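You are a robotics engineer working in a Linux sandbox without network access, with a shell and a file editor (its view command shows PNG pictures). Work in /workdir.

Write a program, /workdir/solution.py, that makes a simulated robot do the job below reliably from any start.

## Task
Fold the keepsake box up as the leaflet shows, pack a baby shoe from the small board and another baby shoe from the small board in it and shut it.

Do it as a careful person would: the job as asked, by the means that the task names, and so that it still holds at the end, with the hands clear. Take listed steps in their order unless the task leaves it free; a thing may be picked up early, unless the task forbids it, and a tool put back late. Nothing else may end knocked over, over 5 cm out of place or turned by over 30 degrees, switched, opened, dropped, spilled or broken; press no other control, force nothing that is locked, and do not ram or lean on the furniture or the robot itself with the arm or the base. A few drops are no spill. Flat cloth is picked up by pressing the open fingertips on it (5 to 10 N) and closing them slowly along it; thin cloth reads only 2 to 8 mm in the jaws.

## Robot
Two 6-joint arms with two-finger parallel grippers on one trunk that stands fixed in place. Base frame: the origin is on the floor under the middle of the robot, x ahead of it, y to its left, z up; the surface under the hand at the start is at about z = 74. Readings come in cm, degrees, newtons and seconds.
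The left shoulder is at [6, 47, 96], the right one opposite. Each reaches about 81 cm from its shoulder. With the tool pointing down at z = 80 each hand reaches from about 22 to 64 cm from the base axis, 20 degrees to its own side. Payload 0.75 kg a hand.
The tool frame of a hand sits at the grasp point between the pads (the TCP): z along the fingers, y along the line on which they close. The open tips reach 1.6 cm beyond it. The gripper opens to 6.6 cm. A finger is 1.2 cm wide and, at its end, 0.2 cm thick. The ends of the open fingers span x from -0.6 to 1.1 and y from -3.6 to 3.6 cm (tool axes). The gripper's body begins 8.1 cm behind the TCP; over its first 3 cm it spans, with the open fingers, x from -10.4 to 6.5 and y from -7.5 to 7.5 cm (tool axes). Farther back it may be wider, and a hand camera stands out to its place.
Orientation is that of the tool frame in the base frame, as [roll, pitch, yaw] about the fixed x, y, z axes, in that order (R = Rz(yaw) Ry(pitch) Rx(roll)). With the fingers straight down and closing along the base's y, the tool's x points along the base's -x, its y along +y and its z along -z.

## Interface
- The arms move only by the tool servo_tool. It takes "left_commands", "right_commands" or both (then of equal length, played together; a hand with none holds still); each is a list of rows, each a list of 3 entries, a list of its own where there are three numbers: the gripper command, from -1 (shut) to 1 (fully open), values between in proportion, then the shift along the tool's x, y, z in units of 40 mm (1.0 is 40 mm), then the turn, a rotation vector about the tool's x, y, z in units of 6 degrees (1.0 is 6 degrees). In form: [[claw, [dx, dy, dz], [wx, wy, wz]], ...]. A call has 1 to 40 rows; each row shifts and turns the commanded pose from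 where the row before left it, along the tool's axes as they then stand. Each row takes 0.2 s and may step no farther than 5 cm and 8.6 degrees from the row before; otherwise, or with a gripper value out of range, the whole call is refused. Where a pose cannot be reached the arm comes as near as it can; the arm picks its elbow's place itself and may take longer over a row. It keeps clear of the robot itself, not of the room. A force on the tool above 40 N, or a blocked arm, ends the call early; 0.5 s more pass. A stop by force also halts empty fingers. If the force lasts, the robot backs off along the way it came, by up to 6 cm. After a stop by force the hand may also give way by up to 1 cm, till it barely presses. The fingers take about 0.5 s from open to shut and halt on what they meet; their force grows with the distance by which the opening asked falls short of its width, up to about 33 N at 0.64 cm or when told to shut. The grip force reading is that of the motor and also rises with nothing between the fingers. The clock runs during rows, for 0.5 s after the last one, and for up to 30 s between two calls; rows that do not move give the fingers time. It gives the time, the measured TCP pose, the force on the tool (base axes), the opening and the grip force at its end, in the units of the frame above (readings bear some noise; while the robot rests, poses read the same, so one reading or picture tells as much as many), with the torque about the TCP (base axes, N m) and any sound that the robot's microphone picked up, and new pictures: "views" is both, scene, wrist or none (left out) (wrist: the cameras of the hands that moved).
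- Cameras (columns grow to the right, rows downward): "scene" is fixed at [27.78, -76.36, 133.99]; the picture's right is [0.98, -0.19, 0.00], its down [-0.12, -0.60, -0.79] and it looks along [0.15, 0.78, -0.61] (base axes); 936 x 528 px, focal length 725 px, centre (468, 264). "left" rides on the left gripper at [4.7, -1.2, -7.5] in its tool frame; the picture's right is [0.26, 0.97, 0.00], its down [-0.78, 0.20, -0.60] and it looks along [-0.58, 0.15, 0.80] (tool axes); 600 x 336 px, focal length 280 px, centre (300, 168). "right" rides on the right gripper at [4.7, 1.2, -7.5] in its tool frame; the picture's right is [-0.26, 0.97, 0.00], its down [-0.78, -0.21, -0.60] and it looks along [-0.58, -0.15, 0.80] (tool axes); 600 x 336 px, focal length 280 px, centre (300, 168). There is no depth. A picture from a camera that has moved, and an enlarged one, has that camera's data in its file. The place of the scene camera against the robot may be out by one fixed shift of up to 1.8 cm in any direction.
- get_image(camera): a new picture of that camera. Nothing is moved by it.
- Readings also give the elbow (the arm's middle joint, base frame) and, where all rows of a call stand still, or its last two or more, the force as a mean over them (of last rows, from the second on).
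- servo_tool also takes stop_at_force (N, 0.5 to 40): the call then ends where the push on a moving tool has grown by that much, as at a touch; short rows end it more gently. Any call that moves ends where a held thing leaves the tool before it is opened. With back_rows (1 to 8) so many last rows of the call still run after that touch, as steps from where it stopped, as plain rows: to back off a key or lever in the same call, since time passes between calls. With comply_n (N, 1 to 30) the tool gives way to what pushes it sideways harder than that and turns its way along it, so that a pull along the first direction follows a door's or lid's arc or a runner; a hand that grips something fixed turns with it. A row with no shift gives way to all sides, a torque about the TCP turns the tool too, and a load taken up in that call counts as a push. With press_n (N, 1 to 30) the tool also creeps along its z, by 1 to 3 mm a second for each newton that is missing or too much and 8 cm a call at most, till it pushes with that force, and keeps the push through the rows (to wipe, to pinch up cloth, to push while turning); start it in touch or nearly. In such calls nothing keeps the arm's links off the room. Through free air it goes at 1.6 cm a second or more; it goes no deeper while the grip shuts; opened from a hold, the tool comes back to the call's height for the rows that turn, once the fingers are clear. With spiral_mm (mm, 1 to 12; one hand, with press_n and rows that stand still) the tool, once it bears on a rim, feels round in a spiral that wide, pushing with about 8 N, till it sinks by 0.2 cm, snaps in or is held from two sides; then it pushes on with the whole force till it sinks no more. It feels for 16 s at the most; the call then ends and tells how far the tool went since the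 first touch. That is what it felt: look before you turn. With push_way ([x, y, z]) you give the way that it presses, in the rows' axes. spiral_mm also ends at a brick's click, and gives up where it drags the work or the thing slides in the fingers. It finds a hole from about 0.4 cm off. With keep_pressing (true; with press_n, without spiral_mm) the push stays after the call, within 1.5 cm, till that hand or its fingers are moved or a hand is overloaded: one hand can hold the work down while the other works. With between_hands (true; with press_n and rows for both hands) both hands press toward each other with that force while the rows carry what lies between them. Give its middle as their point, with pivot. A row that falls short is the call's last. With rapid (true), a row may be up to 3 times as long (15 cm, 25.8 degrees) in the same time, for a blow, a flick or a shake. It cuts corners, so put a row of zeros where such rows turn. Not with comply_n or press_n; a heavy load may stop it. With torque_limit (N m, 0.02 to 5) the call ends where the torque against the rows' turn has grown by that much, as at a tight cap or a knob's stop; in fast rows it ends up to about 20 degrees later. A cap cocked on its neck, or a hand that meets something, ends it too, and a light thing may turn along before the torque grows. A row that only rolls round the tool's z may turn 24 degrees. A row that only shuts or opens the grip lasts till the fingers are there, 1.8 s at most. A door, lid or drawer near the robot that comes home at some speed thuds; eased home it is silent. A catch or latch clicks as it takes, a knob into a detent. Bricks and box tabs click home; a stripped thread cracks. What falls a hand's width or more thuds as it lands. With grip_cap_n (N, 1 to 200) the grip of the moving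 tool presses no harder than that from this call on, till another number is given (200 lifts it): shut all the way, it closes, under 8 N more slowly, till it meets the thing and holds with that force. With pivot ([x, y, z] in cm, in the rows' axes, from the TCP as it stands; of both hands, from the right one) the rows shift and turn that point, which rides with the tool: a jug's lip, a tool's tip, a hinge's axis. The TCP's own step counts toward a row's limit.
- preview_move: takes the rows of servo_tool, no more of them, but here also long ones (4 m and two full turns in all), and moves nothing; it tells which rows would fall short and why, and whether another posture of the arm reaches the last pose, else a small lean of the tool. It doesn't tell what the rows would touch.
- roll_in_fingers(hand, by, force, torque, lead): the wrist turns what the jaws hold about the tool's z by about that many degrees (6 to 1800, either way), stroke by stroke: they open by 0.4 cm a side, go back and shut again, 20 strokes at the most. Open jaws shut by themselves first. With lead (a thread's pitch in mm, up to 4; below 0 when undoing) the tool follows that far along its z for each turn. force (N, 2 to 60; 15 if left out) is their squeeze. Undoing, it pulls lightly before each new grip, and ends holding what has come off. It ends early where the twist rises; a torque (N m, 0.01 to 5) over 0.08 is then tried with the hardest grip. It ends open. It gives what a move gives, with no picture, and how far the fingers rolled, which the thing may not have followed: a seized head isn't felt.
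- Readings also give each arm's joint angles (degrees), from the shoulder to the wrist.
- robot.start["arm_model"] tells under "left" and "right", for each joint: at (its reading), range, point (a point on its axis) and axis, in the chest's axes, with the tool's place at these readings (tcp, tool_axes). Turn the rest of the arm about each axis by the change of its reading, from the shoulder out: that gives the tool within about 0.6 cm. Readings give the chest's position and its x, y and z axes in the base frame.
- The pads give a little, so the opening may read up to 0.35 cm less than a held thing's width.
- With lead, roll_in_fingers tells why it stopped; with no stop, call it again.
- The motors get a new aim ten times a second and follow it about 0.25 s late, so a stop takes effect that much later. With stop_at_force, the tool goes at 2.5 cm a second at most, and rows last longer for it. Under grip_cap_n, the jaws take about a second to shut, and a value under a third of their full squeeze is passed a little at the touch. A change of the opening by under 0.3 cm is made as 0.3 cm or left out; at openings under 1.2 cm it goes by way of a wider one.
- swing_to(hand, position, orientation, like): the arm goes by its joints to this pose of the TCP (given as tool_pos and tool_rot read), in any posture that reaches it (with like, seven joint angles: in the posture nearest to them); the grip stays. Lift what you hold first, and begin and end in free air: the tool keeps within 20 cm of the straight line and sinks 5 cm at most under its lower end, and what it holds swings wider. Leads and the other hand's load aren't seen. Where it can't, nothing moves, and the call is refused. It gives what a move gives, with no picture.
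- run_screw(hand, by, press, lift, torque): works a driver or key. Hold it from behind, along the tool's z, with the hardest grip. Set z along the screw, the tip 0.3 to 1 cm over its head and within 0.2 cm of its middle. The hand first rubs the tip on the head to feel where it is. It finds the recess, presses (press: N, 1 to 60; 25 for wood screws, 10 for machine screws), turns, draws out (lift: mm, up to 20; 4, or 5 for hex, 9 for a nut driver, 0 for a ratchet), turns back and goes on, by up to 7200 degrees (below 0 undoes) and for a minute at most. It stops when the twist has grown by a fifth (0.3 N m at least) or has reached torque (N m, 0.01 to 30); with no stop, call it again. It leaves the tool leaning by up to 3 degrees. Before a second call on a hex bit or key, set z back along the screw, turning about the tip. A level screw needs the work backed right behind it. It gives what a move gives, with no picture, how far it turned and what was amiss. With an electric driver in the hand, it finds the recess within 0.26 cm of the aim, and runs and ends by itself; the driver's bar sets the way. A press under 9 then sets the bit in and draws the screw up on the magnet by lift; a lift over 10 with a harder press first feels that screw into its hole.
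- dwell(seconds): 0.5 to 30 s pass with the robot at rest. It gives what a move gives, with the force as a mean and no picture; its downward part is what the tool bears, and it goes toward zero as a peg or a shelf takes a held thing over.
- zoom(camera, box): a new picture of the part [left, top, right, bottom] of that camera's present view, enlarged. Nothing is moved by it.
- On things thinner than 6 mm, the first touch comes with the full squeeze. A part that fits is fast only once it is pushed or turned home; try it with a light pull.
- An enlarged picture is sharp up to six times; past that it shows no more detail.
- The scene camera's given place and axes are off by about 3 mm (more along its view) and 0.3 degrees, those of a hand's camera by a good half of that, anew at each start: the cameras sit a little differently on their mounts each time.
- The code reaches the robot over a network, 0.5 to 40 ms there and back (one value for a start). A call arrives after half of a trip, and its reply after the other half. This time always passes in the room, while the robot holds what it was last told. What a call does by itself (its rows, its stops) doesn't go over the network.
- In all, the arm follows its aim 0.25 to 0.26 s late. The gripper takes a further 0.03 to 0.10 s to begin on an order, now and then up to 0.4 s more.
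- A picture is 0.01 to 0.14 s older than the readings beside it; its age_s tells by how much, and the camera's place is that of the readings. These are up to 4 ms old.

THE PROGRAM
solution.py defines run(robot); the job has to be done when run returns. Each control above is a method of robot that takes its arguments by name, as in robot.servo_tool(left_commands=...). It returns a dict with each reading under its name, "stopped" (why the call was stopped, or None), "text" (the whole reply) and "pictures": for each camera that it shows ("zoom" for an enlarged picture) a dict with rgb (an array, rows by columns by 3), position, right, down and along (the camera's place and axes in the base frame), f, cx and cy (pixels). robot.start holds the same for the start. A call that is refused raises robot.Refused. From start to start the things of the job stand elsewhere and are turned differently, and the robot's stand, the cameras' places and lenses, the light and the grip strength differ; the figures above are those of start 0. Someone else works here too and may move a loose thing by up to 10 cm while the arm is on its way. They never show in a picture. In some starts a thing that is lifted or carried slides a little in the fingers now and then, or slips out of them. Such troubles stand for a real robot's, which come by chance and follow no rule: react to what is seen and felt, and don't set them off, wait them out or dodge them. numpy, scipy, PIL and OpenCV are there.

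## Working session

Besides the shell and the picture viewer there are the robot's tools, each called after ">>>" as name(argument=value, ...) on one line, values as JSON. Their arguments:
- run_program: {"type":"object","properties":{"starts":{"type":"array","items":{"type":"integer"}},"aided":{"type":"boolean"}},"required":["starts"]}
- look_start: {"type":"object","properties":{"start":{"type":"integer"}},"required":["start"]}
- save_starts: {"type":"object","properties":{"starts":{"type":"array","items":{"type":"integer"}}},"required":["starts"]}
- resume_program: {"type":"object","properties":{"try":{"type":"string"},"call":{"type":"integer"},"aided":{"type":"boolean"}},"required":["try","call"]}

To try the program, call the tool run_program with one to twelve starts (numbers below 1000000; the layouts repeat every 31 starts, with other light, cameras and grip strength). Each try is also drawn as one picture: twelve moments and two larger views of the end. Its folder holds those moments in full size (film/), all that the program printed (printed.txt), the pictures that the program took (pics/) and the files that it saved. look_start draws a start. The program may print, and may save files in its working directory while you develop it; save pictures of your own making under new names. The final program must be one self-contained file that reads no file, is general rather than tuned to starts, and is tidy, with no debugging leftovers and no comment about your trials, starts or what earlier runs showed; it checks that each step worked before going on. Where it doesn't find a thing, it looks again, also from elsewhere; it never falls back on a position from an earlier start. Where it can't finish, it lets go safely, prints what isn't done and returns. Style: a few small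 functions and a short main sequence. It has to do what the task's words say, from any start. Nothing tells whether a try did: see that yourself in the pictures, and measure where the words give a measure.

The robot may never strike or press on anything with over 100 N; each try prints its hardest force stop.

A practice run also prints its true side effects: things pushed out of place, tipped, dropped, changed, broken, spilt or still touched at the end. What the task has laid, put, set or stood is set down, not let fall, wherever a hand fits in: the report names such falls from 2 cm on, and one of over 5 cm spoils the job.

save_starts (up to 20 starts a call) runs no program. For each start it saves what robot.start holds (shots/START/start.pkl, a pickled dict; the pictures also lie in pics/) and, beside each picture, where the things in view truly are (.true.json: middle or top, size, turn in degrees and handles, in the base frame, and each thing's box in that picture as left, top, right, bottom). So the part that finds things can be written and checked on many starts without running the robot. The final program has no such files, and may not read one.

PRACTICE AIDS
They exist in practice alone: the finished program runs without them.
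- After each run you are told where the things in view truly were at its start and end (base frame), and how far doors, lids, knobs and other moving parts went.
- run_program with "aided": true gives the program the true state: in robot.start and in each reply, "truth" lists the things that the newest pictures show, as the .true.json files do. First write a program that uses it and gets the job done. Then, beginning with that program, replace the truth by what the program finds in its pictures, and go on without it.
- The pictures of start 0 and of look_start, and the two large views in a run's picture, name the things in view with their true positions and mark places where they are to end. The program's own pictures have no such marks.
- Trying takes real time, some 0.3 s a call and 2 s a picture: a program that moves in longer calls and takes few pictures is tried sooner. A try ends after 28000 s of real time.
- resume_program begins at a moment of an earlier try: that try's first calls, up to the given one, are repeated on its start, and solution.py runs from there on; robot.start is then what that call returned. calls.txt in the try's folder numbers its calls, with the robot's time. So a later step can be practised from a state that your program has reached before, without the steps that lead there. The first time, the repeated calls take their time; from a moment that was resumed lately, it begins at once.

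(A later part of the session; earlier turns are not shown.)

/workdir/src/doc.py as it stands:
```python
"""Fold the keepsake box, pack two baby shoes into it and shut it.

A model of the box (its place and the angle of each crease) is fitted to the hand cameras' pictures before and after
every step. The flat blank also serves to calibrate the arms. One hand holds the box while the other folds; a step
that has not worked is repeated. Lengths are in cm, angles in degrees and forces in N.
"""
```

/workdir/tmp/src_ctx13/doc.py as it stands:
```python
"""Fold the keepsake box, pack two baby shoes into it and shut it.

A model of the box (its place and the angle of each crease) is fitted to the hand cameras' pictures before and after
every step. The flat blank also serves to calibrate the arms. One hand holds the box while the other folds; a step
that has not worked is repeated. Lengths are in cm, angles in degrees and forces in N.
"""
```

>>> run_program(starts=[541,105,107], aided=true)

```text
start 541: the program ran to its end; ended at 129 s after 91 calls; force stops 1, the hardest at 42 N; side effects: none; picture: runs/087_start541/film.png
truly, at the start (base frame, cm): keepsake box middle [38.4, -8.5, 74.1], turned 166.0 degrees; baby shoe middle [47.4, 23.2, 76.2], turned -83.0 degrees; keepsake box inside top [38.3, -8.7, 74.3], turned 166.0 degrees; baby shoe middle [33.5, 22.1, 76.2], turned -88.0 degrees; small board middle [40.4, 22.7, 74.2], turned -86.0 degrees; keepsake box inner wall middle [42.6, 8.0, 74.1], turned to 0.0 degrees (shut 90.0, open 0.0); keepsake box wall top middle [41.9, 5.1, 74.1], turned to -0.0 degrees (shut 90.0, open 0.0); keepsake box right front ear middle [30.5, 4.6, 74.1], turned to -0.0 degrees (shut 90.0, open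 0.0); keepsake box back wall middle [35.6, -19.1, 74.1], turned to -0.0 degrees (shut 90.0, open 0.0); keepsake box right back ear middle [25.1, -16.2, 74.1], turned to 0.0 degrees (shut 90.0, open 0.0); keepsake box right side middle [27.8, -5.8, 74.1], turned to -0.0 degrees (shut 90.0, open 0.0); keepsake box front wall middle [41.1, 2.1, 74.1], turned to -0.0 degrees (shut 90.0, open 0.0); keepsake box left back ear middle [46.2, -21.6, 74.1], turned to 0.0 degrees (shut 90.0, open 0.0); keepsake box lid middle [33.1, -29.2, 74.1], turned to 0.0 degrees (shut 90.0, open 0.0); keepsake box left side middle [48.9, -11.2, 74.1], turned to -0.0 degrees (shut 90.0, open 0.0); keepsake box right lid wing middle [23.5, -27.0, 74.1], turned to 0.0 degrees (shut 90.0, open 0.0)
truly, at the end (base frame, cm): keepsake box middle [37.6, -9.2, 74.2], turned 173.0 degrees; baby shoe middle [47.4, 23.2, 76.2], turned -83.0 degrees; keepsake box inside top [37.6, -9.3, 74.3], turned 173.0 degrees; baby shoe middle [33.5, 22.1, 76.2], turned -88.0 degrees; keepsake box lid flap middle [33.6, -40.2, 74.2], turned to 0.2 degrees (shut 90.0, open 0.0); keepsake box inner wall middle [39.8, 7.7, 74.2], turned to 0.0 degrees (shut 90.0, open 0.0); small board middle [40.4, 22.7, 74.2], turned -86.0 degrees; keepsake box lid middle [34.8, -30.3, 74.1], turned to -0.0 degrees (shut 90.0, open 0.0); keepsake box wall top middle [39.4, 4.7, 74.2], turned to 1.1 degrees (shut 90.0, open 0.0); keepsake box left lid wing middle [44.6, -31.9, 74.2], turned to 0.2 degrees (shut 90.0, open 0.0); keepsake box front wall middle [39.0, 1.7, 74.2], turned to -0.0 degrees (shut 90.0, open 0.0); keepsake box right front ear middle [28.1, 2.9, 74.2], turned to 0.1 degrees (shut 90.0, open 0.0); keepsake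 box right lid wing middle [25.1, -29.4, 74.2], turned to 0.2 degrees (shut 90.0, open 0.0); keepsake box back wall middle [36.2, -20.0, 74.1], turned to 0.0 degrees (shut 90.0, open 0.0); keepsake box left front ear middle [49.8, 0.1, 74.2], turned to 0.0 degrees (shut 90.0, open 0.0); keepsake box left back ear middle [47.0, -21.2, 74.2], turned to 0.0 degrees (shut 90.0, open 0.0)
truly, parts that move: keepsake box inner wall turns from 90 (shut) to 0 (open) degrees: 0 at the start, 0 to 0 on the way, 0 at the end; keepsake box wall top turns from 90 (shut) to 0 (open) degrees: -0 at the start, -0 to 1.1 on the way, 1.1 at the end; keepsake box right front ear turns from 90 (shut) to 0 (open) degrees: -0 at the start, -0 to 0.1 on the way, 0.1 at the end; keepsake box back wall turns from 90 (shut) to 0 (open) degrees: -0 at the start, -0.1 to -0 on the way, 0 at the end; keepsake box right back ear turns from 90 (shut) to 0 (open) degrees: 0 at the start, 0 to 0 on the way, 0 at the end; keepsake box right side turns from 90 (shut) to 0 (open) degrees: -0 at the start, -0 to 0.1 on the way, 0.1 at the end; keepsake box front wall turns from 90 (shut) to 0 (open) degrees: -0 at the start, -0.1 to -0 on the way, -0 at the end; keepsake box left back ear turns from 90 (shut) to 0 (open) degrees: 0 at the start, 0 to 0 on the way, 0 at the end

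start 105: the program ran to its end; ended at 120 s after 84 calls; force stops 1, the hardest at 50 N; side effects: none; picture: runs/087_start105/film.png
truly, at the start (base frame, cm): keepsake box middle [42.2, -7.6, 74.1], turned -166.0 degrees; baby shoe middle [32.8, 32.8, 76.2], turned -111.0 degrees; keepsake box inside top [42.3, -7.7, 74.3], turned -166.0 degrees; baby shoe middle [46.0, 28.2, 76.2], turned -106.0 degrees; keepsake box right front ear middle [29.1, 0.3, 74.1], turned to -0.0 degrees (shut 90.0, open 0.0); keepsake box right side middle [31.6, -10.2, 74.1], turned to -0.0 degrees (shut 90.0, open 0.0); small board middle [39.4, 30.5, 74.2], turned -109.0 degrees; keepsake box front wall middle [39.6, 3.0, 74.1], turned to -0.0 degrees (shut 90.0, open 0.0); keepsake box wall top middle [38.9, 6.0, 74.1], turned to -0.0 degrees (shut 90.0, open 0.0); keepsake box inner wall middle [38.1, 9.0, 74.1], turned to -0.0 degrees (shut 90.0, open 0.0); keepsake box right back ear middle [34.2, -20.6, 74.1], turned to 0.0 degrees (shut 90.0, open 0.0); keepsake box back wall middle [44.8, -18.2, 74.1], turned to -0.0 degrees (shut 90.0, open 0.0); keepsake box left front ear middle [50.2, 5.5, 74.1], turned to -0.0 degrees (shut 90.0, open 0.0); keepsake box left side middle [52.8, -5.0, 74.1], turned to -0.0 degrees (shut 90.0, open 0.0); keepsake box right lid wing middle [37.9, -31.0, 74.1], turned to 0.0 degrees (shut 90.0, open 0.0); keepsake box left back ear middle [55.4, -15.4, 74.1], turned to 0.0 degrees (shut 90.0, open 0.0)
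truly, at the end (base frame, cm): keepsake box middle [35.3, -9.3, 74.2], turned 179.0 degrees; baby shoe middle [32.8, 32.8, 76.2], turned -111.0 degrees; keepsake box inside top [35.3, -9.4, 74.3], turned 179.0 degrees; baby shoe middle [46.0, 28.2, 76.2], turned -106.0 degrees; keepsake box lid flap middle [34.6, -40.5, 74.2], turned to 0.4 degrees (shut 90.0, open 0.0); keepsake box inner wall middle [35.8, 7.8, 74.2], turned to 0.1 degrees (shut 90.0, open 0.0); keepsake box lid middle [34.8, -30.6, 74.1], turned to 0.0 degrees (shut 90.0, open 0.0); keepsake box wall top middle [35.7, 4.8, 74.2], turned to 1.2 degrees (shut 90.0, open 0.0); keepsake box right lid wing middle [25.0, -30.7, 74.2], turned to 0.2 degrees (shut 90.0, open 0.0); keepsake box front wall middle [35.6, 1.7, 74.1], turned to 0.0 degrees (shut 90.0, open 0.0); keepsake box left lid wing middle [44.6, -31.1, 74.2], turned to 0.3 degrees (shut 90.0, open 0.0); keepsake box right front ear middle [24.7, 1.8, 74.2], turned to 0.1 degrees (shut 90.0, open 0.0); small board middle [39.4, 30.5, 74.2], turned -109.0 degrees; red network plug middle [36.3, -59.6, 75.8], turned 0.0 degrees; keepsake box left front ear middle [46.5, 1.2, 74.2], turned to 0.1 degrees (shut 90.0, open 0.0); keepsake box back wall middle [35.1, -20.2, 74.2], turned to -0.0 degrees (shut 90.0, open 0.0)
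truly, parts that move: keepsake box right front ear turns from 90 (shut) to 0 (open) degrees: -0 at the start, -0 to 0.1 on the way, 0.1 at the end; keepsake box right side turns from 90 (shut) to 0 (open) degrees: -0 at the start, -0 to 0.1 on the way, 0.1 at the end; keepsake box front wall turns from 90 (shut) to 0 (open) degrees: -0 at the start, -0.1 to -0 on the way, 0 at the end; keepsake box wall top turns from 90 (shut) to 0 (open) degrees: -0 at the start, -0 to 1.3 on the way, 1.2 at the end; keepsake box inner wall turns from 90 (shut) to 0 (open) degrees: -0 at the start, -0 to 0.1 on the way, 0.1 at the end; keepsake box right back ear turns from 90 (shut) to 0 (open) degrees: 0 at the start, 0 to 0 on the way, -0 at the end; keepsake box back wall turns from 90 (shut) to 0 (open) degrees: -0 at the start, -0.1 to -0 on the way, -0 at the end; keepsake box left front ear turns from 90 (shut) to 0 (open) degrees: -0 at the start, -0 to 0.1 on the way, 0.1 at the end

start 107: the program ran to its end; ended at 131 s after 91 calls; force stops 1, the hardest at 45 N; side effects: none; picture: runs/087_start107/film.png
truly, at the start (base frame, cm): keepsake box middle [38.4, -8.5, 74.1], turned 166.0 degrees; baby shoe middle [47.4, 23.2, 76.2], turned -83.0 degrees; keepsake box inside top [38.3, -8.7, 74.3], turned 166.0 degrees; baby shoe middle [33.5, 22.1, 76.2], turned -88.0 degrees; keepsake box right side middle [27.8, -5.8, 74.1], turned to -0.0 degrees (shut 90.0, open 0.0); keepsake box back wall middle [35.6, -19.1, 74.1], turned to -0.0 degrees (shut 90.0, open 0.0); keepsake box right back ear middle [25.1, -16.2, 74.1], turned to 0.0 degrees (shut 90.0, open 0.0); keepsake box front wall middle [41.1, 2.1, 74.1], turned to -0.0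 degrees (shut 90.0, open 0.0); keepsake box right front ear middle [30.5, 4.6, 74.1], turned to -0.0 degrees (shut 90.0, open 0.0); keepsake box left side middle [48.9, -11.2, 74.1], turned to -0.0 degrees (shut 90.0, open 0.0); small board middle [40.4, 22.7, 74.2], turned -86.0 degrees; keepsake box wall top middle [41.9, 5.1, 74.1], turned to -0.0 degrees (shut 90.0, open 0.0); keepsake box left back ear middle [46.2, -21.6, 74.1], turned to 0.0 degrees (shut 90.0, open 0.0); keepsake box inner wall middle [42.6, 8.0, 74.1], turned to 0.0 degrees (shut 90.0, open 0.0); keepsake box left front ear middle [51.6, -0.8, 74.1], turned to -0.0 degrees (shut 90.0, open 0.0); keepsake box lid middle [33.1, -29.2, 74.1], turned to 0.0 degrees (shut 90.0, open 0.0)
truly, at the end (base frame, cm): keepsake box middle [37.1, -9.3, 74.2], turned 174.0 degrees; baby shoe middle [47.4, 23.2, 76.2], turned -83.0 degrees; keepsake box inside top [37.1, -9.4, 74.3], turned 174.0 degrees; baby shoe middle [33.5, 22.1, 76.2], turned -88.0 degrees; keepsake box lid flap middle [33.8, -40.3, 74.2], turned to 0.2 degrees (shut 90.0, open 0.0); keepsake box inner wall middle [38.9, 7.7, 74.2], turned to 0.0 degrees (shut 90.0, open 0.0); small board middle [40.4, 22.7, 74.2], turned -86.0 degrees; keepsake box lid middle [34.9, -30.5, 74.1], turned to 0.0 degrees (shut 90.0, open 0.0); keepsake box wall top middle [38.6, 4.7, 74.2], turned to 1.1 degrees (shut 90.0, open 0.0); keepsake box left lid wing middle [44.6, -31.8, 74.2], turned to 0.2 degrees (shut 90.0, open 0.0); keepsake box right lid wing middle [25.1, -29.8, 74.2], turned to 0.3 degrees (shut 90.0, open 0.0); keepsake box front wall middle [38.2, 1.6, 74.2], turned to -0.0 degrees (shut 90.0, open 0.0); keepsake box right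 front ear middle [27.4, 2.6, 74.2], turned to 0.1 degrees (shut 90.0, open 0.0); keepsake box back wall middle [36.0, -20.1, 74.2], turned to -0.0 degrees (shut 90.0, open 0.0); keepsake box left front ear middle [49.1, 0.3, 74.2], turned to 0.2 degrees (shut 90.0, open 0.0); keepsake box left back ear middle [46.8, -21.1, 74.2], turned to 0.0 degrees (shut 90.0, open 0.0)
truly, parts that move: keepsake box right side turns from 90 (shut) to 0 (open) degrees: -0 at the start, -0 to 0.1 on the way, 0.1 at the end; keepsake box back wall turns from 90 (shut) to 0 (open) degrees: -0 at the start, -0.1 to -0 on the way, -0 at the end; keepsake box right back ear turns from 90 (shut) to 0 (open) degrees: 0 at the start, 0 to 0 on the way, 0 at the end; keepsake box front wall turns from 90 (shut) to 0 (open) degrees: -0 at the start, -0.1 to -0 on the way, -0 at the end; keepsake box right front ear turns from 90 (shut) to 0 (open) degrees: -0 at the start, -0 to 0.1 on the way, 0.1 at the end; keepsake box left side turns from 90 (shut) to 0 (open) degrees: -0 at the start, -0 to -0 on the way, 0 at the end; keepsake box wall top turns from 90 (shut) to 0 (open) degrees: -0 at the start, -0 to 1.1 on the way, 1.1 at the end; keepsake box left back ear turns from 90 (shut) to 0 (open) degrees: 0 at the start, 0 to 0 on the way, 0 at the end
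```

```bash
cd /workdir; for d in $(ls -d runs/* | tail -3); do echo == $d; grep -v " look " $d/log.txt | cut -c1-200; done
```

```text
== runs/087_start105
#20 calibrated 1205 0.97 [42.5 -7.1 14.6] [-1.3 -0.6  0.9  1.3 -0.3  0.2] [ 0.4  0.5 -1.3  0.4 -0.7 -1.5]
#31 held [-1.3 10.8  0.7] [ -4.1 -19.1   0.4] [ 1.   0.8 19.8] [-0.2 -1.4 18.8]
  [-0.94, -0.39, -0.04] [-0.08, 0.23, 0.0] [ 5.2 -4.8  7.9] [4.3 1.8 4.5] [0. 0.] [0. 0.] [41.1, -7.8, 11.0]
  [-0.75, -0.54, -0.04] [-0.2, 0.3, 0.01] [ 5.7 -0.3 10.7] [ 3.7 -0.3  4.4] [-3.3 -1.4] [-0.3  0.8] [39.0, -8.0, 10.0]
  [-0.18, -0.26, -0.05] [-0.2, 0.28, 0.02] [ 4.7  3.  10.3] [ 3.7 -1.   4. ] [-5.9 -3.2] [-1.   1.8] [36.6, -8.8, 8.0]
RESULT force 15 to [35. -9.  0.] got [36.9 -8.6  9. ] | asked [-4.9 -1.1] slip [-0.   0.2] | asked [-12.6  -1.4] slip [-4.7 -0.3]
#45 held [-2.1 10.8  0.7] [ -1.4 -19.    0.4] [-1.2 -1.5 17.7] [ 0.4  0.4 20.7]
  [1.64, 0.64, 0.03] [-0.52, 0.43, 0.0] [-10.8   8.5  23.1] [ 6.2 -1.9  5.8] [0. 0.] [0. 0.] [36.3, -9.3, 6.0]
  [0.6, 0.62, 0.01] [-0.21, 0.22, 0.01] [-9.5 -0.4 18.5] [ 4.1 -0.2  7. ] [5.7 2.2] [-1.8  1.5] [37.9, -9.5, 0.0]
  [-0.17, 0.05, 0.03] [0.01, -0.16, 0.03] [-8.7 -0.9 17.6] [4.6 1.8 4.9] [7.8 4.4] [-2.5  2.3] [39.3, -9.2, -6.0]
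RESULT force 15 to [ 39.   -8.6 -12. ] got [40.1 -8.5 -6.7] | asked [6.2 0.7] slip [ 0.1 -0.1] | asked [-4.8  0.7] slip [-2.9  0.5]
#59 held [-2.1 10.6  0.7] [ -0.5 -19.    0.4] [ 1.8 -1.5 24.6] [ 2.4  1.4 20.6]
  [-1.22, -0.75, -0.05] [-0.06, -0.23, 0.0] [ 7.  -3.8 11. ] [5.3 4.4 7.6] [0. 0.] [0. 0.] [38.3, -8.7, -6.0]
  [-0.9, -0.69, -0.06] [-0.02, 0.1, -0.0] [ 6.3  1.  11.9] [ 3.5  0.7 10.3] [-4.3 -2.6] [-0.2 -0.8] [35.9, -8.9, -3.0]
  [-0.49, -0.6, -0.04] [0.08, 0.17, -0.01] [ 7.4  6.1 14.6] [ 2.3 -0.7 11.8] [-7.4 -5.1] [-0.3 -0.4] [35.6, -9.0, -3.0]
  [-0.01, -0.37, -0.09] [0.17, 0.32, 0.04] [ 6.1  8.1 15.5] [-0.4 -3.3  8.9] [-9.2 -7.1] [-0.   0.2] [35.3, -9.1, -2.0]
  [0.91, 0.37, -0.08] [0.17, 0.34, 0.03] [ 4.9  6.9 11.3] [-2.3 -3.9  9.4] [-9.2 -8.5] [0.6 1.3] [35.2, -9.1, -2.0]
  [0.97, 0.4, -0.05] [0.15, 0.33, 0.04] [ 2.2  5.7 11.4] [-2.9 -5.7 12.7] [-6.  -7.2] [1.2 2.5] [35.2, -9.1, -2.0]
  [0.96, 0.39, -0.04] [0.15, 0.33, 0.04] [-1.6  4.4 10.8] [-2.8 -7.6  9.1] [-2.6 -5.8] [1.7 3.6] [35.2, -9.1, -2.0]
RESULT force 22 to [35. -9.  0.] got [35.7 -8.8 -0.8] | asked [-6.3 -0.7] slip [-1.8 -0.6] | asked [-2.8 -0.7] slip [-0.6 -0.5]
#77 held [-2.3 10.5  0.7] [  0.9 -19.1   0.4] [ 2.1 -1.1 25.3] [-0.4  0.2 26.3]
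STOP 78 stopped in row 4 (left hand): the force on the tool passed its limit at 50 N (the readings are from after the stop); the commanded pose is now the mea
TROUBLE a move was stopped: stopped in row 4 (left hand): the force on the tool passed its limit at 50 N (the readings are from after the stop); the commanded pose is now the measured one
== runs/087_start107
#20 calibrated 1094 0.97 [ 38.2  -8.6 -13.9] [-0.7 -0.2  0.2  0.9  1.6 -3.1] [ 1.   0.4 -0.4 -2.3 -0.4  0.1]
#31 held [-1.8 10.7  0.7] [  1.8 -19.1   0.2] [-1.2  2.3 21.3] [ 3.  -0.7 18.6]
  [-1.56, -0.7, -0.05] [0.74, -0.46, 0.01] [ 6.2 -2.   8.2] [-8.4 -1.  24.4] [0. 0.] [0. 0.] [38.4, -8.6, -14.0]
  [-0.38, -0.2, -0.05] [0.7, -0.42, 0.0] [ 6.5  0.1 10.9] [-11.8   1.1  24.1] [-5.5 -2.5] [ 2.6 -1.6] [38.2, -8.6, -11.0]
  [0.56, 0.3, 0.0] [-0.07, -0.13, -0.0] [5.5 1.3 9.2] [-5.5  2.6 12.7] [-6.8 -3.2] [ 5.  -3.1] [38.1, -8.8, -9.0]
  [0.66, 0.28, -0.01] [-0.12, -0.11, -0.0] [ 2.7 -0.4  7.8] [-5.3  2.9 14.3] [-4.8 -2.1] [ 4.8 -3.5] [38.1, -8.8, -9.0]
  [0.67, 0.26, 0.0] [-0.12, -0.09, 0.01] [0.1 0.4 6.4] [-1.6  6.6 18.4] [-2.5 -1.2] [ 4.4 -3.9] [38.1, -8.8, -9.0]
  [0.65, 0.25, -0.0] [-0.12, -0.09, 0.01] [-3.3  1.3  7.8] [-1.3  6.2 16.8] [-0.2 -0.2] [ 3.9 -4.2] [38.1, -8.8, -9.0]
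  [0.62, 0.23, 0.01] [-0.13, -0.08, 0.01] [-5.2  1.1  7.1] [-1.8  5.  19.9] [2.1 0.6] [ 3.5 -4.5] [38.1, -8.8, -9.0]
RESULT force 15 to [35. -9.  0.] got [38.  -9.  -8.6] | asked [-5.8 -0.5] slip [-5.2 -0.3] | asked [ 1.5 -0.6] slip [-0.   0.2]
#49 held [-4.  10.8  0.6] [  0.7 -18.9   0.2] [ 0.5  0.8 19.2] [ 0.9  1.  17.2]
  [1.58, 0.5, 0.02] [-0.23, 0.61, 0.01] [-11.9  10.8  25.7] [-2.8 -6.6 20.4] [0. 0.] [0. 0.] [38.3, -9.1, -9.0]
  [0.48, 0.32, -0.05] [-0.33, 0.47, -0.02] [-8.1 -0.3 11.4] [-1.4 -6.9 18.4] [5.5 1.8] [-0.8  2.1] [38.6, -9.0, -10.0]
  [-0.37, -0.12, -0.05] [-0.33, 0.39, -0.04] [-5.4 -2.   9.1] [ 1.2 -7.  16.6] [7.2 2.9] [-2.   3.8] [38.7, -9.0, -10.0]
  [-0.62, -0.26, -0.02] [-0.33, 0.37, -0.03] [-3.  -2.5 11.2] [ 2.6 -8.1 19.4] [5.9 2.4] [-3.1  5.1] [38.7, -8.9, -10.0]
  [-0.62, -0.25, -0.02] [-0.32, 0.36, -0.04] [-1.5 -1.3 16. ] [ 5.1 -8.3 19. ] [3.7 1.5] [-4.3  6.4] [38.7, -8.9, -10.0]
  [-0.61, -0.23, -0.01] [-0.32, 0.37, -0.04] [-0.1  0.7 17.1] [ 6.6 -8.8 17.7] [1.6 0.7] [-5.4  7.7] [38.7, -8.9, -10.0]
RESULT force 15 to [ 39.   -8.6 -12. ] got [38.5 -9.1 -9.9] | asked [1.6 0.6] slip [1.5 0.8] | asked [-0.2  0.6] slip [0.1 0.2]
#66 held [-1.4 10.9  0.7] [  0.7 -19.    0.2] [ 2.  -2.4 23.7] [ 2.3  0.7 20.4]
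  [-1.41, -0.71, -0.07] [-0.02, -0.19, 0.0] [ 7.3 -5.2 11.6] [ 5.4  1.  14.3] [0. 0.] [0. 0.] [38.7, -9.0, -10.0]
  [-1.05, -0.62, -0.05] [0.21, 0.0, -0.0] [ 8.5  0.8 14. ] [ 2.7  2.6 13.1] [-4.9 -2.5] [-0.1 -0.7] [37.5, -9.0, -8.0]
  [-0.31, -0.43, -0.02] [0.22, 0.08, -0.01] [ 9.5  3.6 14.8] [-1.4 -1.8 12.1] [-8.6 -4.6] [ 0.7 -0.6] [37.2, -9.1, -7.0]
  [0.33, -0.11, -0.04] [0.17, 0.21, -0.0] [ 6.3  6.6 14.3] [-4.6 -1.  10.4] [-9.7 -6.2] [ 1.4 -0.4] [36.9, -9.2, -6.0]
  [0.79, 0.22, 0.01] [0.15, 0.22, -0.0] [ 2.4  8.6 14.4] [-2.8 -3.  11.2] [-8.5 -6.6] [2.  0.4] [36.9, -9.2, -6.0]
  [0.79, 0.22, 0.02] [0.15, 0.22, -0.0] [ 2.2  7.7 15.9] [-4.  -5.1  9.7] [-5.8 -5.8] [2.6 1.2] [36.9, -9.2, -6.0]
  [0.78, 0.21, 0.02] [0.15, 0.22, -0.0] [-1.4  7.6 15.9] [-4.4 -4.2  8.5] [-3. -5.] [3.1 1.9] [36.9, -9.2, -6.0]
RESULT force 22 to [35. -9.  0.] got [36.8 -9.4 -5.3] | asked [-5.4 -0.1] slip [-3.6  0.1] | asked [-0.2 -0.2] slip [-0.2  0.2]
#84 held [-3.5 10.7  0.6] [  0.9 -19.    0.2] [ 3.3 -0.8 23.8] [ 2.3  0.3 21.7]
STOP 85 stopped in row 4 (left hand): the force on the tool passed its limit at 45 N (the readings are from after the stop); the commanded pose is now the mea
TROUBLE a move was stopped: stopped in row 4 (left hand): the force on the tool passed its limit at 45 N (the readings are from after the stop); the commanded pose is now the measured one
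== runs/087_start541
#20 calibrated 980 0.98 [ 38.1  -8.5 -13.8] [-0.6 -0.  -0.1  0.8  1.9 -3. ] [ 1.   0.2 -0.3 -2.3 -0.4  0. ]
#31 held [-1.7 11.   0.6] [  1.6 -19.    0.3] [ 2.  -0.9 16.7] [ 1.9 -1.5 17.3]
  [-1.47, -0.71, -0.03] [0.78, -0.5, 0.01] [ 5.6 -2.5  9. ] [-6.2 -0.6 19.3] [0. 0.] [0. 0.] [38.3, -8.6, -14.0]
  [-0.12, -0.13, -0.02] [0.89, -0.47, 0.02] [5.9 1.3 8.6] [-9.8  1.9 20.3] [-5.2 -2.5] [ 2.7 -1.7] [38.1, -8.7, -11.0]
  [0.7, 0.26, -0.02] [-0.09, 0.04, 0.03] [ 4.  -0.1  5.9] [-2.7  2.8  5.8] [-5.6 -2.9] [ 5.8 -3.4] [38.0, -8.8, -9.0]
  [0.83, 0.33, -0.02] [-0.23, 0.13, 0.02] [0.5 0.3 6.3] [-3.   2.   6.4] [-3.1 -2. ] [ 5.5 -3.3] [38.0, -8.9, -9.0]
  [0.82, 0.31, -0.01] [-0.23, 0.14, 0.02] [-3.5  1.3  4.9] [0.3 1.5 7.8] [-0.2 -0.9] [ 4.7 -2.8] [38.0, -8.9, -9.0]
  [0.28, 0.05, 0.0] [-0.23, 0.14, 0.02] [-4.1 -0.8  5.1] [ 1.4  1.6 12.6] [2.6 0.2] [ 3.9 -2.3] [38.0, -8.9, -9.0]
RESULT force 15 to [35. -9.  0.] got [37.8 -9.  -8.3] | asked [-5.7 -0.6] slip [-4.7 -0.2] | asked [ 1.6 -0.7] slip [ 0.2 -0.1]
#48 held [-3.8 10.9  0.6] [  0.9 -18.9   0.3] [ 0.2  0.6 19.7] [ 1.9 -1.6 17.2]
  [1.83, 0.44, 0.03] [-0.13, 0.55, 0.02] [-13.1  12.4  27.3] [-3.2 -6.3 21.1] [0. 0.] [0. 0.] [38.0, -8.9, -9.0]
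  [-0.65, -0.46, -0.05] [-0.21, 0.29, -0.02] [-4.4  0.9  6.9] [-1.9 -4.8 15.5] [6.4 1.5] [-0.4  1.9] [38.5, -8.7, -10.0]
  [-0.87, -0.62, -0.06] [-0.21, 0.29, -0.02] [-1.1  3.6  5.8] [-1.4 -7.  17.5] [ 4.2 -0.1] [-1.2  3. ] [38.5, -8.7, -10.0]
  [-0.87, -0.57, -0.07] [-0.2, 0.29, -0.02] [1.8 3.2 6.2] [-0.8 -9.2 18.6] [ 1.1 -2.3] [-1.9  4. ] [38.5, -8.7, -10.0]
  [-0.33, 0.03, -0.08] [-0.2, 0.28, -0.03] [2.7 3.4 5.8] [-0.8 -8.2 19. ] [-1.9 -4.3] [-2.6  5. ] [38.5, -8.7, -10.0]
  [0.04, 0.26, -0.05] [-0.2, 0.27, -0.03] [ 3.9  1.7 10. ] [ 0.4 -9.4 18.4] [-3.1 -4.2] [-3.3  6. ] [38.5, -8.7, -10.0]
RESULT force 15 to [ 39.   -8.6 -12. ] got [38.2 -8.7 -9.3] | asked [1.9 0.5] slip [ 1.3 -0.1] | asked [-0.1  0.5] slip [ 0.1 -0. ]
#65 held [-1.7 10.7  0.6] [  0.8 -19.    0.3] [ 2.6 -3.7 24.5] [ 1.7  0.  20. ]
  [-1.23, -0.91, -0.04] [-0.01, -0.28, -0.03] [ 6.4 -3.  10.3] [4.5 4.2 9.3] [0. 0.] [0. 0.] [38.4, -8.8, -10.0]
  [-0.65, -0.75, -0.02] [0.24, -0.15, -0.03] [ 7.   1.3 13.2] [ 2.1  3.3 11.7] [-4.3 -3.2] [-0. -1.] [37.5, -8.9, -8.0]
  [0.44, -0.14, -0.05] [0.29, -0.02, -0.04] [5.1 2.7 7.6] [-1.9  2.5 10.3] [-6.6 -5.8] [ 0.8 -1.5] [37.3, -9.1, -7.0]
  [0.79, 0.1, -0.04] [0.28, -0.02, -0.04] [ 1.3  4.5 10.3] [-3.   1.   7.4] [-5.1 -6.3] [ 1.8 -1.6] [37.3, -9.1, -7.0]
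  [0.78, 0.1, -0.02] [0.24, -0.01, -0.03] [-0.4  4.7 12.7] [-4.3  1.4  9.8] [-2.3 -5.9] [ 2.8 -1.7] [37.3, -9.1, -7.0]
  [0.78, 0.09, -0.03] [0.25, -0.01, -0.01] [-2.7  4.7 11.7] [-4.6  1.8  8.6] [ 0.4 -5.6] [ 3.7 -1.7] [37.3, -9.1, -7.0]
  [0.69, 0.14, -0.0] [0.13, 0.01, -0.0] [-3.6  2.2  9.8] [-4.7  1.1 10.1] [ 3.2 -5.2] [ 4.5 -1.8] [37.4, -9.1, -7.0]
RESULT force 22 to [35. -9.  0.] got [37.3 -9.2 -6.8] | asked [-4.9 -0.5] slip [-4.3 -0.1] | asked [-0.1 -0.4] slip [-0.2  0.2]
#83 held [-3.8 10.8  0.6] [  0.9 -19.    0.2] [ 2.4 -2.3 23.9] [ 2.6  0.8 22. ]
  [2.73, 0.7, 0.04] [-0.07, 0.79, 0.03] [-16.   13.7  32.9] [-3.8 -7.  27.5] [0. 0.] [0. 0.] [37.5, -9.2, -7.0]
STOP 85 stopped in row 1 (left hand): the force on the tool passed its limit at 42 N (the readings are from after the stop); the commanded pose is now the mea
TROUBLE a move was stopped: stopped in row 1 (left hand): the force on the tool passed its limit at 42 N (the readings are from after the stop); the commanded pose is now the measured one
```

```bash
cd /workdir; ls; ls src dev; wc -l src/*.py; cat dev/final.py
```

```text
dev
pics
runs
shots
solution.py
src
start0
tmp
dev:
b.sh
base.py
e1.py
e2.py
e3.py
e4.py
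e5.py
e6.py
e7.py
e8.py
fake.py
final.py
fit0.py
fit1.py
geom.py
l.sh
lid.sh
load.py
mk.sh
mont.py
pinch_ear.txt
res.sh
shoecheck.py
show.py
smoke.py
srch.py
steps_ctx6.py
t.sh
trace.py

src:
core.py
devhead.py
devmain.py
doc.py
e1.py
e2.py
e3.py
e4.py
e5.py
lid.py
look.py
m1.py
m2.py
m3.py
m4.py
main.py
model.py
shoes.py
steps.py
vision.py
x1.py
x2.py
x3.py
x4.py
x5.py
x6.py
x7.py
x8.py
  268 src/core.py
   44 src/devhead.py
   47 src/devmain.py
    6 src/doc.py
   15 src/e1.py
   10 src/e2.py
   20 src/e3.py
   22 src/e4.py
   11 src/e5.py
  143 src/lid.py
   89 src/look.py
    6 src/m1.py
    5 src/m2.py
    3 src/m3.py
    5 src/m4.py
   14 src/main.py
   87 src/model.py
  141 src/shoes.py
  480 src/steps.py
  222 src/vision.py
   23 src/x1.py
   41 src/x2.py
   17 src/x3.py
   18 src/x4.py
    8 src/x5.py
    7 src/x6.py
    3 src/x7.py
   32 src/x8.py
 1787 total
# builds the final solution.py: the sources without the development aids
import re,ast
src=''.join(open(f'/workdir/src/{n}.py').read() for n in 'core model vision look'.split())+'\n\n'+''.join(open(f'/workdir/src/{n}.py').read() for n in 'steps shoes lid main'.split())
out=[]
for l in src.split('\n'):
    if re.match(r"\s*(log\(|note\(|keep\(|ACT =|EDGES\[|if VERB|if FAKE)",l): continue
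    l=re.sub(r"; (log\(|note\(|ACT =).*$",'',l)
    l=l.replace(' or FAKE','').replace(' * (not FAKE)','')
    out.append(l)
s='\n'.join(out)
s=s.replace("        except Failure as trouble:\n","        except Failure:\n")
s=s.replace("    rig, box = setup(robot)\n","    rig = Rig(robot)\n").replace("    try:\n        for name, step in","    try:\n        box = find_box(rig)\n        for name, step in")
s=re.sub(r"\n{4,}","\n\n\n",s).rstrip()+'\n'
s=open('/workdir/src/doc.py').read()+s
open('/workdir/solution.py','w').write(s)
t=ast.parse(s)
for i,l in enumerate(s.split('\n'),1):
    if len(l)>120 or re.search(r"FAKE|VERB|truth|RIG|log\(|note\(|keep\(|\); |pickle|open\(",l): print(i,len(l),l)
import builtins
defined={n.id for n in ast.walk(t) if isinstance(n,ast.Name) and isinstance(n.ctx,ast.Store)}|{n.name for n in ast.walk(t) if isinstance(n,(ast.FunctionDef,ast.ClassDef,ast.ExceptHandler))}|{n.arg for n in ast.walk(t) if isinstance(n,ast.arg)}|{(n.asname or n.name) for n in ast.walk(t) if isinstance(n,ast.alias)}
used={n.id for n in ast.walk(t) if isinstance(n,ast.Name) and isinstance(n.ctx,ast.Load)}|{n.attr for n in ast.walk(t) if isinstance(n,ast.Attribute)}
print('undefined',{n.id for n in ast.walk(t) if isinstance(n,ast.Name)}-defined-set(dir(builtins)),'unused',defined-used, len(s.split('\n')),'lines')
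```

```bash
cd /workdir; cat src/doc.py src/core.py src/model.py
```

```text
"""Fold the keepsake box, pack two baby shoes into it and shut it.

A model of the box (its place and the angle of each crease) is fitted to the hand cameras' pictures before and after
every step. The flat blank also serves to calibrate the arms. One hand holds the box while the other folds; a step
that has not worked is repeated. Lengths are in cm, angles in degrees and forces in N.
"""
from contextlib import suppress
from functools import lru_cache

import cv2
import numpy as np
from scipy.ndimage import map_coordinates
from scipy.spatial.transform import Rotation

X, Y, UP = np.eye(3)
TABLE = 74.0
OPEN = 6.6
TIP = np.array([0.3, 0, 1.6])                    # middle of the shut fingertips, tool frame
LAG = np.array([.25, .48, .41, .14, .1, .25])    # degrees by which friction holds each joint back
GIVE = np.array([.7, .2, .28, .7, .42, 2.])      # degrees by which each joint yields per N m
JOINTS = [0, 1, 3, 4, 5, 6]


class Failure(Exception):
    """A step of the job could not be completed."""


# ---------------------------------------------------------------- geometry

def unit(v):
    return np.asarray(v, float) / np.linalg.norm(v)


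def rot(v):
    """Rotation matrix of a rotation vector in degrees."""
    return cv2.Rodrigues(np.radians(np.asarray(v, float)))[0]


def rotvec(R):
    return Rotation.from_matrix(R).as_rotvec(degrees=True)


def pose(p, R=np.eye(3)):
    T = np.eye(4)
    T[:3, :3], T[:3, 3] = R, p
    return T


def about(point, v):
    """Turn by the rotation vector v about an axis through point."""
    R = rot(v)
    return pose(point - R @ point, R)


def apply(T, p):
    return np.asarray(p, float) @ T[:3, :3].T + T[:3, 3]


def frame(z, x):
    """Tool orientation with the fingers along z and the hand camera on the side x."""
    z = unit(z)
    x = unit(x - z * np.dot(x, z))
    return np.column_stack([x, np.cross(z, x), z])


def leaning(toward, degrees, camera):
    """Fingers down, the wrist leaning toward a level direction."""
    return rot(degrees * np.cross(UP, unit(toward))) @ frame(-UP, camera)


def tool(p, R, offset=0):
    """TCP pose that puts the fingertips, or a point offset from them, at p."""
    return pose(np.asarray(p, float) - R @ (TIP + offset), R)


def blend(A, B, s):
    turn = rotvec(A[:3, :3].T @ B[:3, :3])
    return pose(A[:3, 3] + s * (B[:3, 3] - A[:3, 3]), A[:3, :3] @ rot(s * turn))


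def gap(A, B):
    """Distance and angle between two poses."""
    return np.linalg.norm(B[:3, 3] - A[:3, 3]), np.linalg.norm(rotvec(A[:3, :3].T @ B[:3, :3]))


# ---------------------------------------------------------------- arms

class Chain:
    """Kinematics of one arm."""

    def __init__(self, start, side):
        model, chest = start['arm_model'][side], np.array(start['chest position'])
        self.at = np.array(model['at'])[JOINTS]
        self.limits = np.array(model['range'])[JOINTS].T
        self.points = np.array(model['point'])[JOINTS] + chest
        self.axes = np.array([unit(model['axis'][i]) for i in JOINTS])
        axes = Rotation.from_matrix(np.transpose(model['tool_axes'])).as_matrix()
        self.home = pose(model['tcp'] + chest, axes)

    def jacobian(self, q):
        T, points, axes = np.eye(4), [], []
        for point, axis, angle in zip(self.points, self.axes, q - self.at):
            points.append(apply(T, point))
            axes.append(T[:3, :3] @ axis)
            T = T @ about(point, axis * angle)
        T = T @ self.home
        return T, np.vstack([np.cross(axes, T[:3, 3] - points).T, np.transpose(axes)])

    def forward(self, q):
        return self.jacobian(q)[0]

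    def inverse(self, G, q):
        """Joint angles near q for the pose G, and the miss that remains."""
        for _ in range(40):
            T, J = self.jacobian(q)
            error = np.r_[G[:3, 3] - T[:3, 3], 20 * cv2.Rodrigues(G[:3, :3] @ T[:3, :3].T)[0].ravel()]
            if np.abs(error).max() < 2e-3:
                break
            J[3:] *= 20
            step = np.degrees(np.linalg.solve(J.T @ J + .3 * np.eye(6), J.T @ error))
            q = np.clip(q + step * min(1, 25 / np.abs(step).max()), *self.limits)
        return q, np.abs(error).max()

    def solve(self, G):
        """Joint angles for the pose G with the elbow up and the wrist bent down."""
        out = G[:3, 3] - 20 * G[:3, 2] - self.points[1]
        waist = self.axes[0][2] * np.degrees(np.arctan2(out[1], out[0]))
        spin = rotvec(frame(G[:3, 2], -out * [1, 1, 0] - 30 * UP).T @ G[:3, :3])[2]
        tries = [self.inverse(G, np.array([waist, 25, 80, 0, 60, np.clip(s * spin, -170, 170)])) for s in (1, -1)]
        return min(tries, key=lambda t: (t[1] > .05, t[0][4] < 0, abs(t[0][3])))


class Arm:
    """Queues the rows of one arm, with allowance for its joint offsets, friction and give."""

    def __init__(self, rig, side):
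        self.rig, self.side = rig, side
        self.sign = 1 if side == 'left' else -1
        self.chain = Chain(rig.start, side)
        self.offsets, self.mount = np.zeros((2, 6))
        self.gains = np.ones(3)     # of the camera's red, green and blue
        self.width = self.reading('grip_width')
        self.free = True
        self.reset()

    def reset(self):
        self.way, self.bend, self.load, self.lead = np.zeros(6), np.zeros(6), np.zeros(3), np.zeros(3)
        self.aim, self.wanted, self.rows = self.joints(), None, []

    def reading(self, name):
        return self.rig.last[f'{self.side}_{name}']

    def joints(self):
        """Joint readings, refined by the finer reading of the TCP."""
        q = np.array(self.reading('joint angles'))[JOINTS]
        T, J = self.chain.jacobian(q)
        J, error = J[:3], self.reading('tool_pos') - T[:3, 3]
        return q + np.degrees(J.T @ np.linalg.solve(J @ J.T + 10 * np.eye(3), error))

    def pose(self):
        return self.chain.forward(self.joints() + self.offsets)

    def goal(self):
        return self.chain.forward(self.aim + self.offsets)

    def command(self):
        lag = LAG + [0, .008 * self.aim[1], 0, 0, 0, 0]
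        return self.chain.forward(self.aim + self.bend + lag * self.way)

    def row(self, q, load, width):
        T, J = self.chain.jacobian(q)
        bend = GIVE * (J.T @ np.r_[load, np.cross(T[:3, :3] @ TIP, load)]) / 100
        before, q = self.command(), q - self.offsets
        self.way = np.clip(self.way + (q + bend - self.aim - self.bend) / .06, -1, 1)
        self.aim, self.bend, self.load, self.width = q, bend, load, width
        after = self.command()
        count = int(np.max(np.divide(gap(before, after), [4.8, 8.4]))) + 1
        for i in range(count):
            D = np.linalg.inv(blend(before, after, i / count)) @ blend(before, after, (i + 1) / count)
            self.rows.append([min(1., 2 * width / OPEN - 1), (D[:3, 3] / 4).tolist(), (rotvec(D[:3, :3]) / 6).tolist()])

    def to(self, G, load=None, width=None, step=2.5, turn=5, rows=1):
        """Queue a straight move; load is the force that the fingertips exert at its end."""
        A, load0, width0 = self.goal(), self.load, self.width
        load = load0 if load is None else load * np.ones(3)
        width = width0 if width is None else width
        distance, angle = gap(A, G)
        count = max(rows, int(max(distance / step, angle / turn, np.linalg.norm(load - load0) / 4)) + 1)
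        for s in np.arange(1, count + 1) / count:
            q, miss = self.chain.inverse(blend(A, G, s), self.aim + self.offsets)
            if miss > .5:
                raise Failure(f'the {self.side} hand cannot reach {np.round(G[:3, 3])}')
            self.row(q, load0 + s * (load - load0), width0 + s * (width - width0))
        return self

    def shift(self, by, **how):
        return self.to(pose(by) @ self.goal(), **how)

    def stay(self, **how):
        return self.to(self.goal(), **how)

    def swing(self, G, width=None):
        """Queue a move by the joints through free air."""
        q0, (q1, miss) = self.aim + self.offsets, self.chain.solve(G)
        if miss > .5:
            raise Failure(f'the {self.side} hand cannot reach {np.round(G[:3, 3])}')
        path = np.linspace(q0, q1, 21)
        poses = [self.chain.forward(q) for q in path]
        steps = np.array([gap(a, b) for a, b in zip(poses, poses[1:])]) / [3.2, 6]
        cost = np.r_[0, np.cumsum(np.maximum(steps.max(1), np.abs(q1 - q0).max() / 160 + 1e-6))]
        for c in np.linspace(0, cost[-1], int(cost[-1]) + 2)[1:]:
            s = np.interp(c, cost, np.linspace(0, 1, 21))
            self.row(q0 + s * (q1 - q0), np.zeros(3), self.width if width is None else width)
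        return self

    def follow(self, G, axes=np.eye(3), **how):
        """Queue a move to G against a load; what is missing along the given axes is made up in the next moves."""
        self.free, self.wanted = False, (G, axes)
        return self.to(pose(self.lead) @ G, **how)

    def settle(self):
        """Take note of where the last move has ended."""
        if self.wanted:
            (G, axes), self.wanted = self.wanted, None
            miss = apply(G, TIP) - apply(self.pose(), TIP)
            self.lead = np.clip((self.lead + .7 * miss) @ np.transpose(axes), -1.2, 1.2) @ axes
        elif self.free and not self.load.any():
            self.aim = self.joints()

    def go(self, **options):
        return self.rig.go(**options)


class Rig:
    """Both arms and the cameras."""

    def __init__(self, robot):
        self.robot = robot
        self.start = self.last = robot.start
        self.clicks = 0
        self.left, self.right = self.arms = Arm(self, 'left'), Arm(self, 'right')

    def go(self, **options):
        """Play the queued rows of both arms together; False if they ended because a held thing left the jaws."""
        moving = [arm for arm in self.arms if arm.rows]
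        count = max(len(arm.rows) for arm in moving)
        rows = {}
        for arm in moving:
            still = [arm.rows[-1][0], [0, 0, 0], [0, 0, 0]]
            rows[f'{arm.side}_commands'], arm.rows = arm.rows + [still] * (count - len(arm.rows)), []
        for i in range(0, count, 40):
            self.heed(self.robot.servo_tool(**{key: r[i:i + 40] for key, r in rows.items()}, **options))
            trouble = self.last['stopped'] or 'would meet' in self.last['text'] and 'an arm was in the way'
            if trouble:
                for arm in moving:
                    arm.reset()
                if 'left the tool' in trouble:
                    return False
                raise Failure(f'a move was stopped: {trouble}')
        for arm in moving:
            arm.settle()
        return True

    def heed(self, reply):
        self.last = reply
        self.clicks += reply['text'].count('click')

    def wait(self, seconds):
        self.heed(self.robot.dwell(seconds=seconds))

    def picture(self, camera):
        return self.robot.get_image(camera=camera)['pictures'][camera]


# ---------------------------------------------------------------- the box
# Flat blank, base in the middle: x leads to the far side wall, y to the front wall.

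CARD = 0.3


def mirrored(half):
    return half + [(-x, y) for x, y in half[::-1]]


def blank_panels():
    """Each panel's parent, a point of its crease, the way out from the crease, and its outline."""
    panels = {
        'base': (None, None, None, mirrored([(8.15, 8.15), (8.15, -8.15)])),
        'front': ('base', (0, 8.15), Y, mirrored([(8.28, 13.66), (8.28, 8.15)])),
        'top': ('front', (0, 13.66), Y, mirrored([(7.9, 14.34), (7.9, 13.66)])),
        'inner': ('top', (0, 14.34), Y, mirrored([(7.57, 19.78), (7.9, 14.34)])),
        'back': ('base', (0, -8.15), -Y, mirrored([(8.28, -8.15), (8.28, -13.66)])),
        'lid': ('back', (0, -13.66), -Y, mirrored([(7.8, -13.66), (7.8, -28.97)])),
        'flap': ('lid', (0, -28.97), -Y, mirrored([(7.4, -28.97), (6.1, -33.5)])),
    }
    wing = [(7.8, -14.2), (9, -14.4), (10.3, -15.7), (11.5, -17.3), (12.45, -19.2), (12.45, -26.3), (7.8, -28.1)]
    ear = [(8.48, 7.8), (8.48, 13.75), (12.4, 13.75), (13.45, 11.9), (13.45, 7.8)]
    for side, s in (('far', 1), ('near', -1)):
        wall = [(8.15, 7.8), (13.65, 7.8), (13.65, -7.8), (8.15, -7.8)]
        panels[f'{side} wall'] = ('base', (s * 8.15, 0), s * X, [(s * x, y) for x, y in wall])
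        panels[f'{side} wing'] = ('lid', (s * 7.8, -22.75), s * X, [(s * x, y) for x, y in wing])
        for end, e in (('front', 1), ('back', -1)):
            outline = [(s * x, e * y) for x, y in ear]
            panels[f'{side} {end} ear'] = (f'{side} wall', (s * 11, e * 7.8), e * Y, outline)
    return panels


def rim(outline):
    """Points along the longer sides of an outline, and the way out at each."""
    points, outward = [], []
    for a, b in zip(outline, np.roll(outline, -1, 0)):
        length, out = np.linalg.norm(b - a), unit(np.cross(b - a, UP))
        for s in np.linspace(.4, length - .4, int(length / .6) * (length > 1.5)):
            points.append(a + (b - a) * s / length)
            outward.append(out * np.sign(out @ (a - outline.mean(0))))
    return np.array(points), np.array(outward)


PANELS = blank_panels()
EARS = [name for name in PANELS if name.endswith(' ear')]
OUTLINES = {name: np.insert(np.array(panel[3], float), 2, 0, axis=1) for name, panel in PANELS.items()}
RIMS = {name: rim(outline) for name, outline in OUTLINES.items()}


def placed(x, y, yaw):
    return pose([x, y, TABLE], rot(yaw * UP))


def crease(name):
    """A point of a panel's crease, the way out from it and the panel's length, in the flat blank."""
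    _, point, out, outline = PANELS[name]
    return np.array([*point, CARD / 2]), out, np.max((np.array(outline) - point) @ out[:2])


@lru_cache(500)
def hinge(name, angle):
    point, out, _ = crease(name)
    return about(point, angle * np.cross(out, UP))


class Box:
    """Where the box stands (x, y, yaw) and how far each crease is folded."""

    def __init__(self, place):
        self.place = np.array(place, float)
        self.angles = {name: 0. for name in PANELS if name != 'base'}
        self.locked = set()

    def frame(self, name='base', angle=None):
        """Takes points of a panel from the flat blank to the robot's frame."""
        if name == 'base':
            return placed(*self.place)
        return self.frame(PANELS[name][0]) @ hinge(name, self.angles[name] if angle is None else angle)

    def frames(self):
        frames = {'base': self.frame()}
        for name, angle in self.angles.items():
            frames[name] = frames[PANELS[name][0]] @ hinge(name, angle)
        return frames
```

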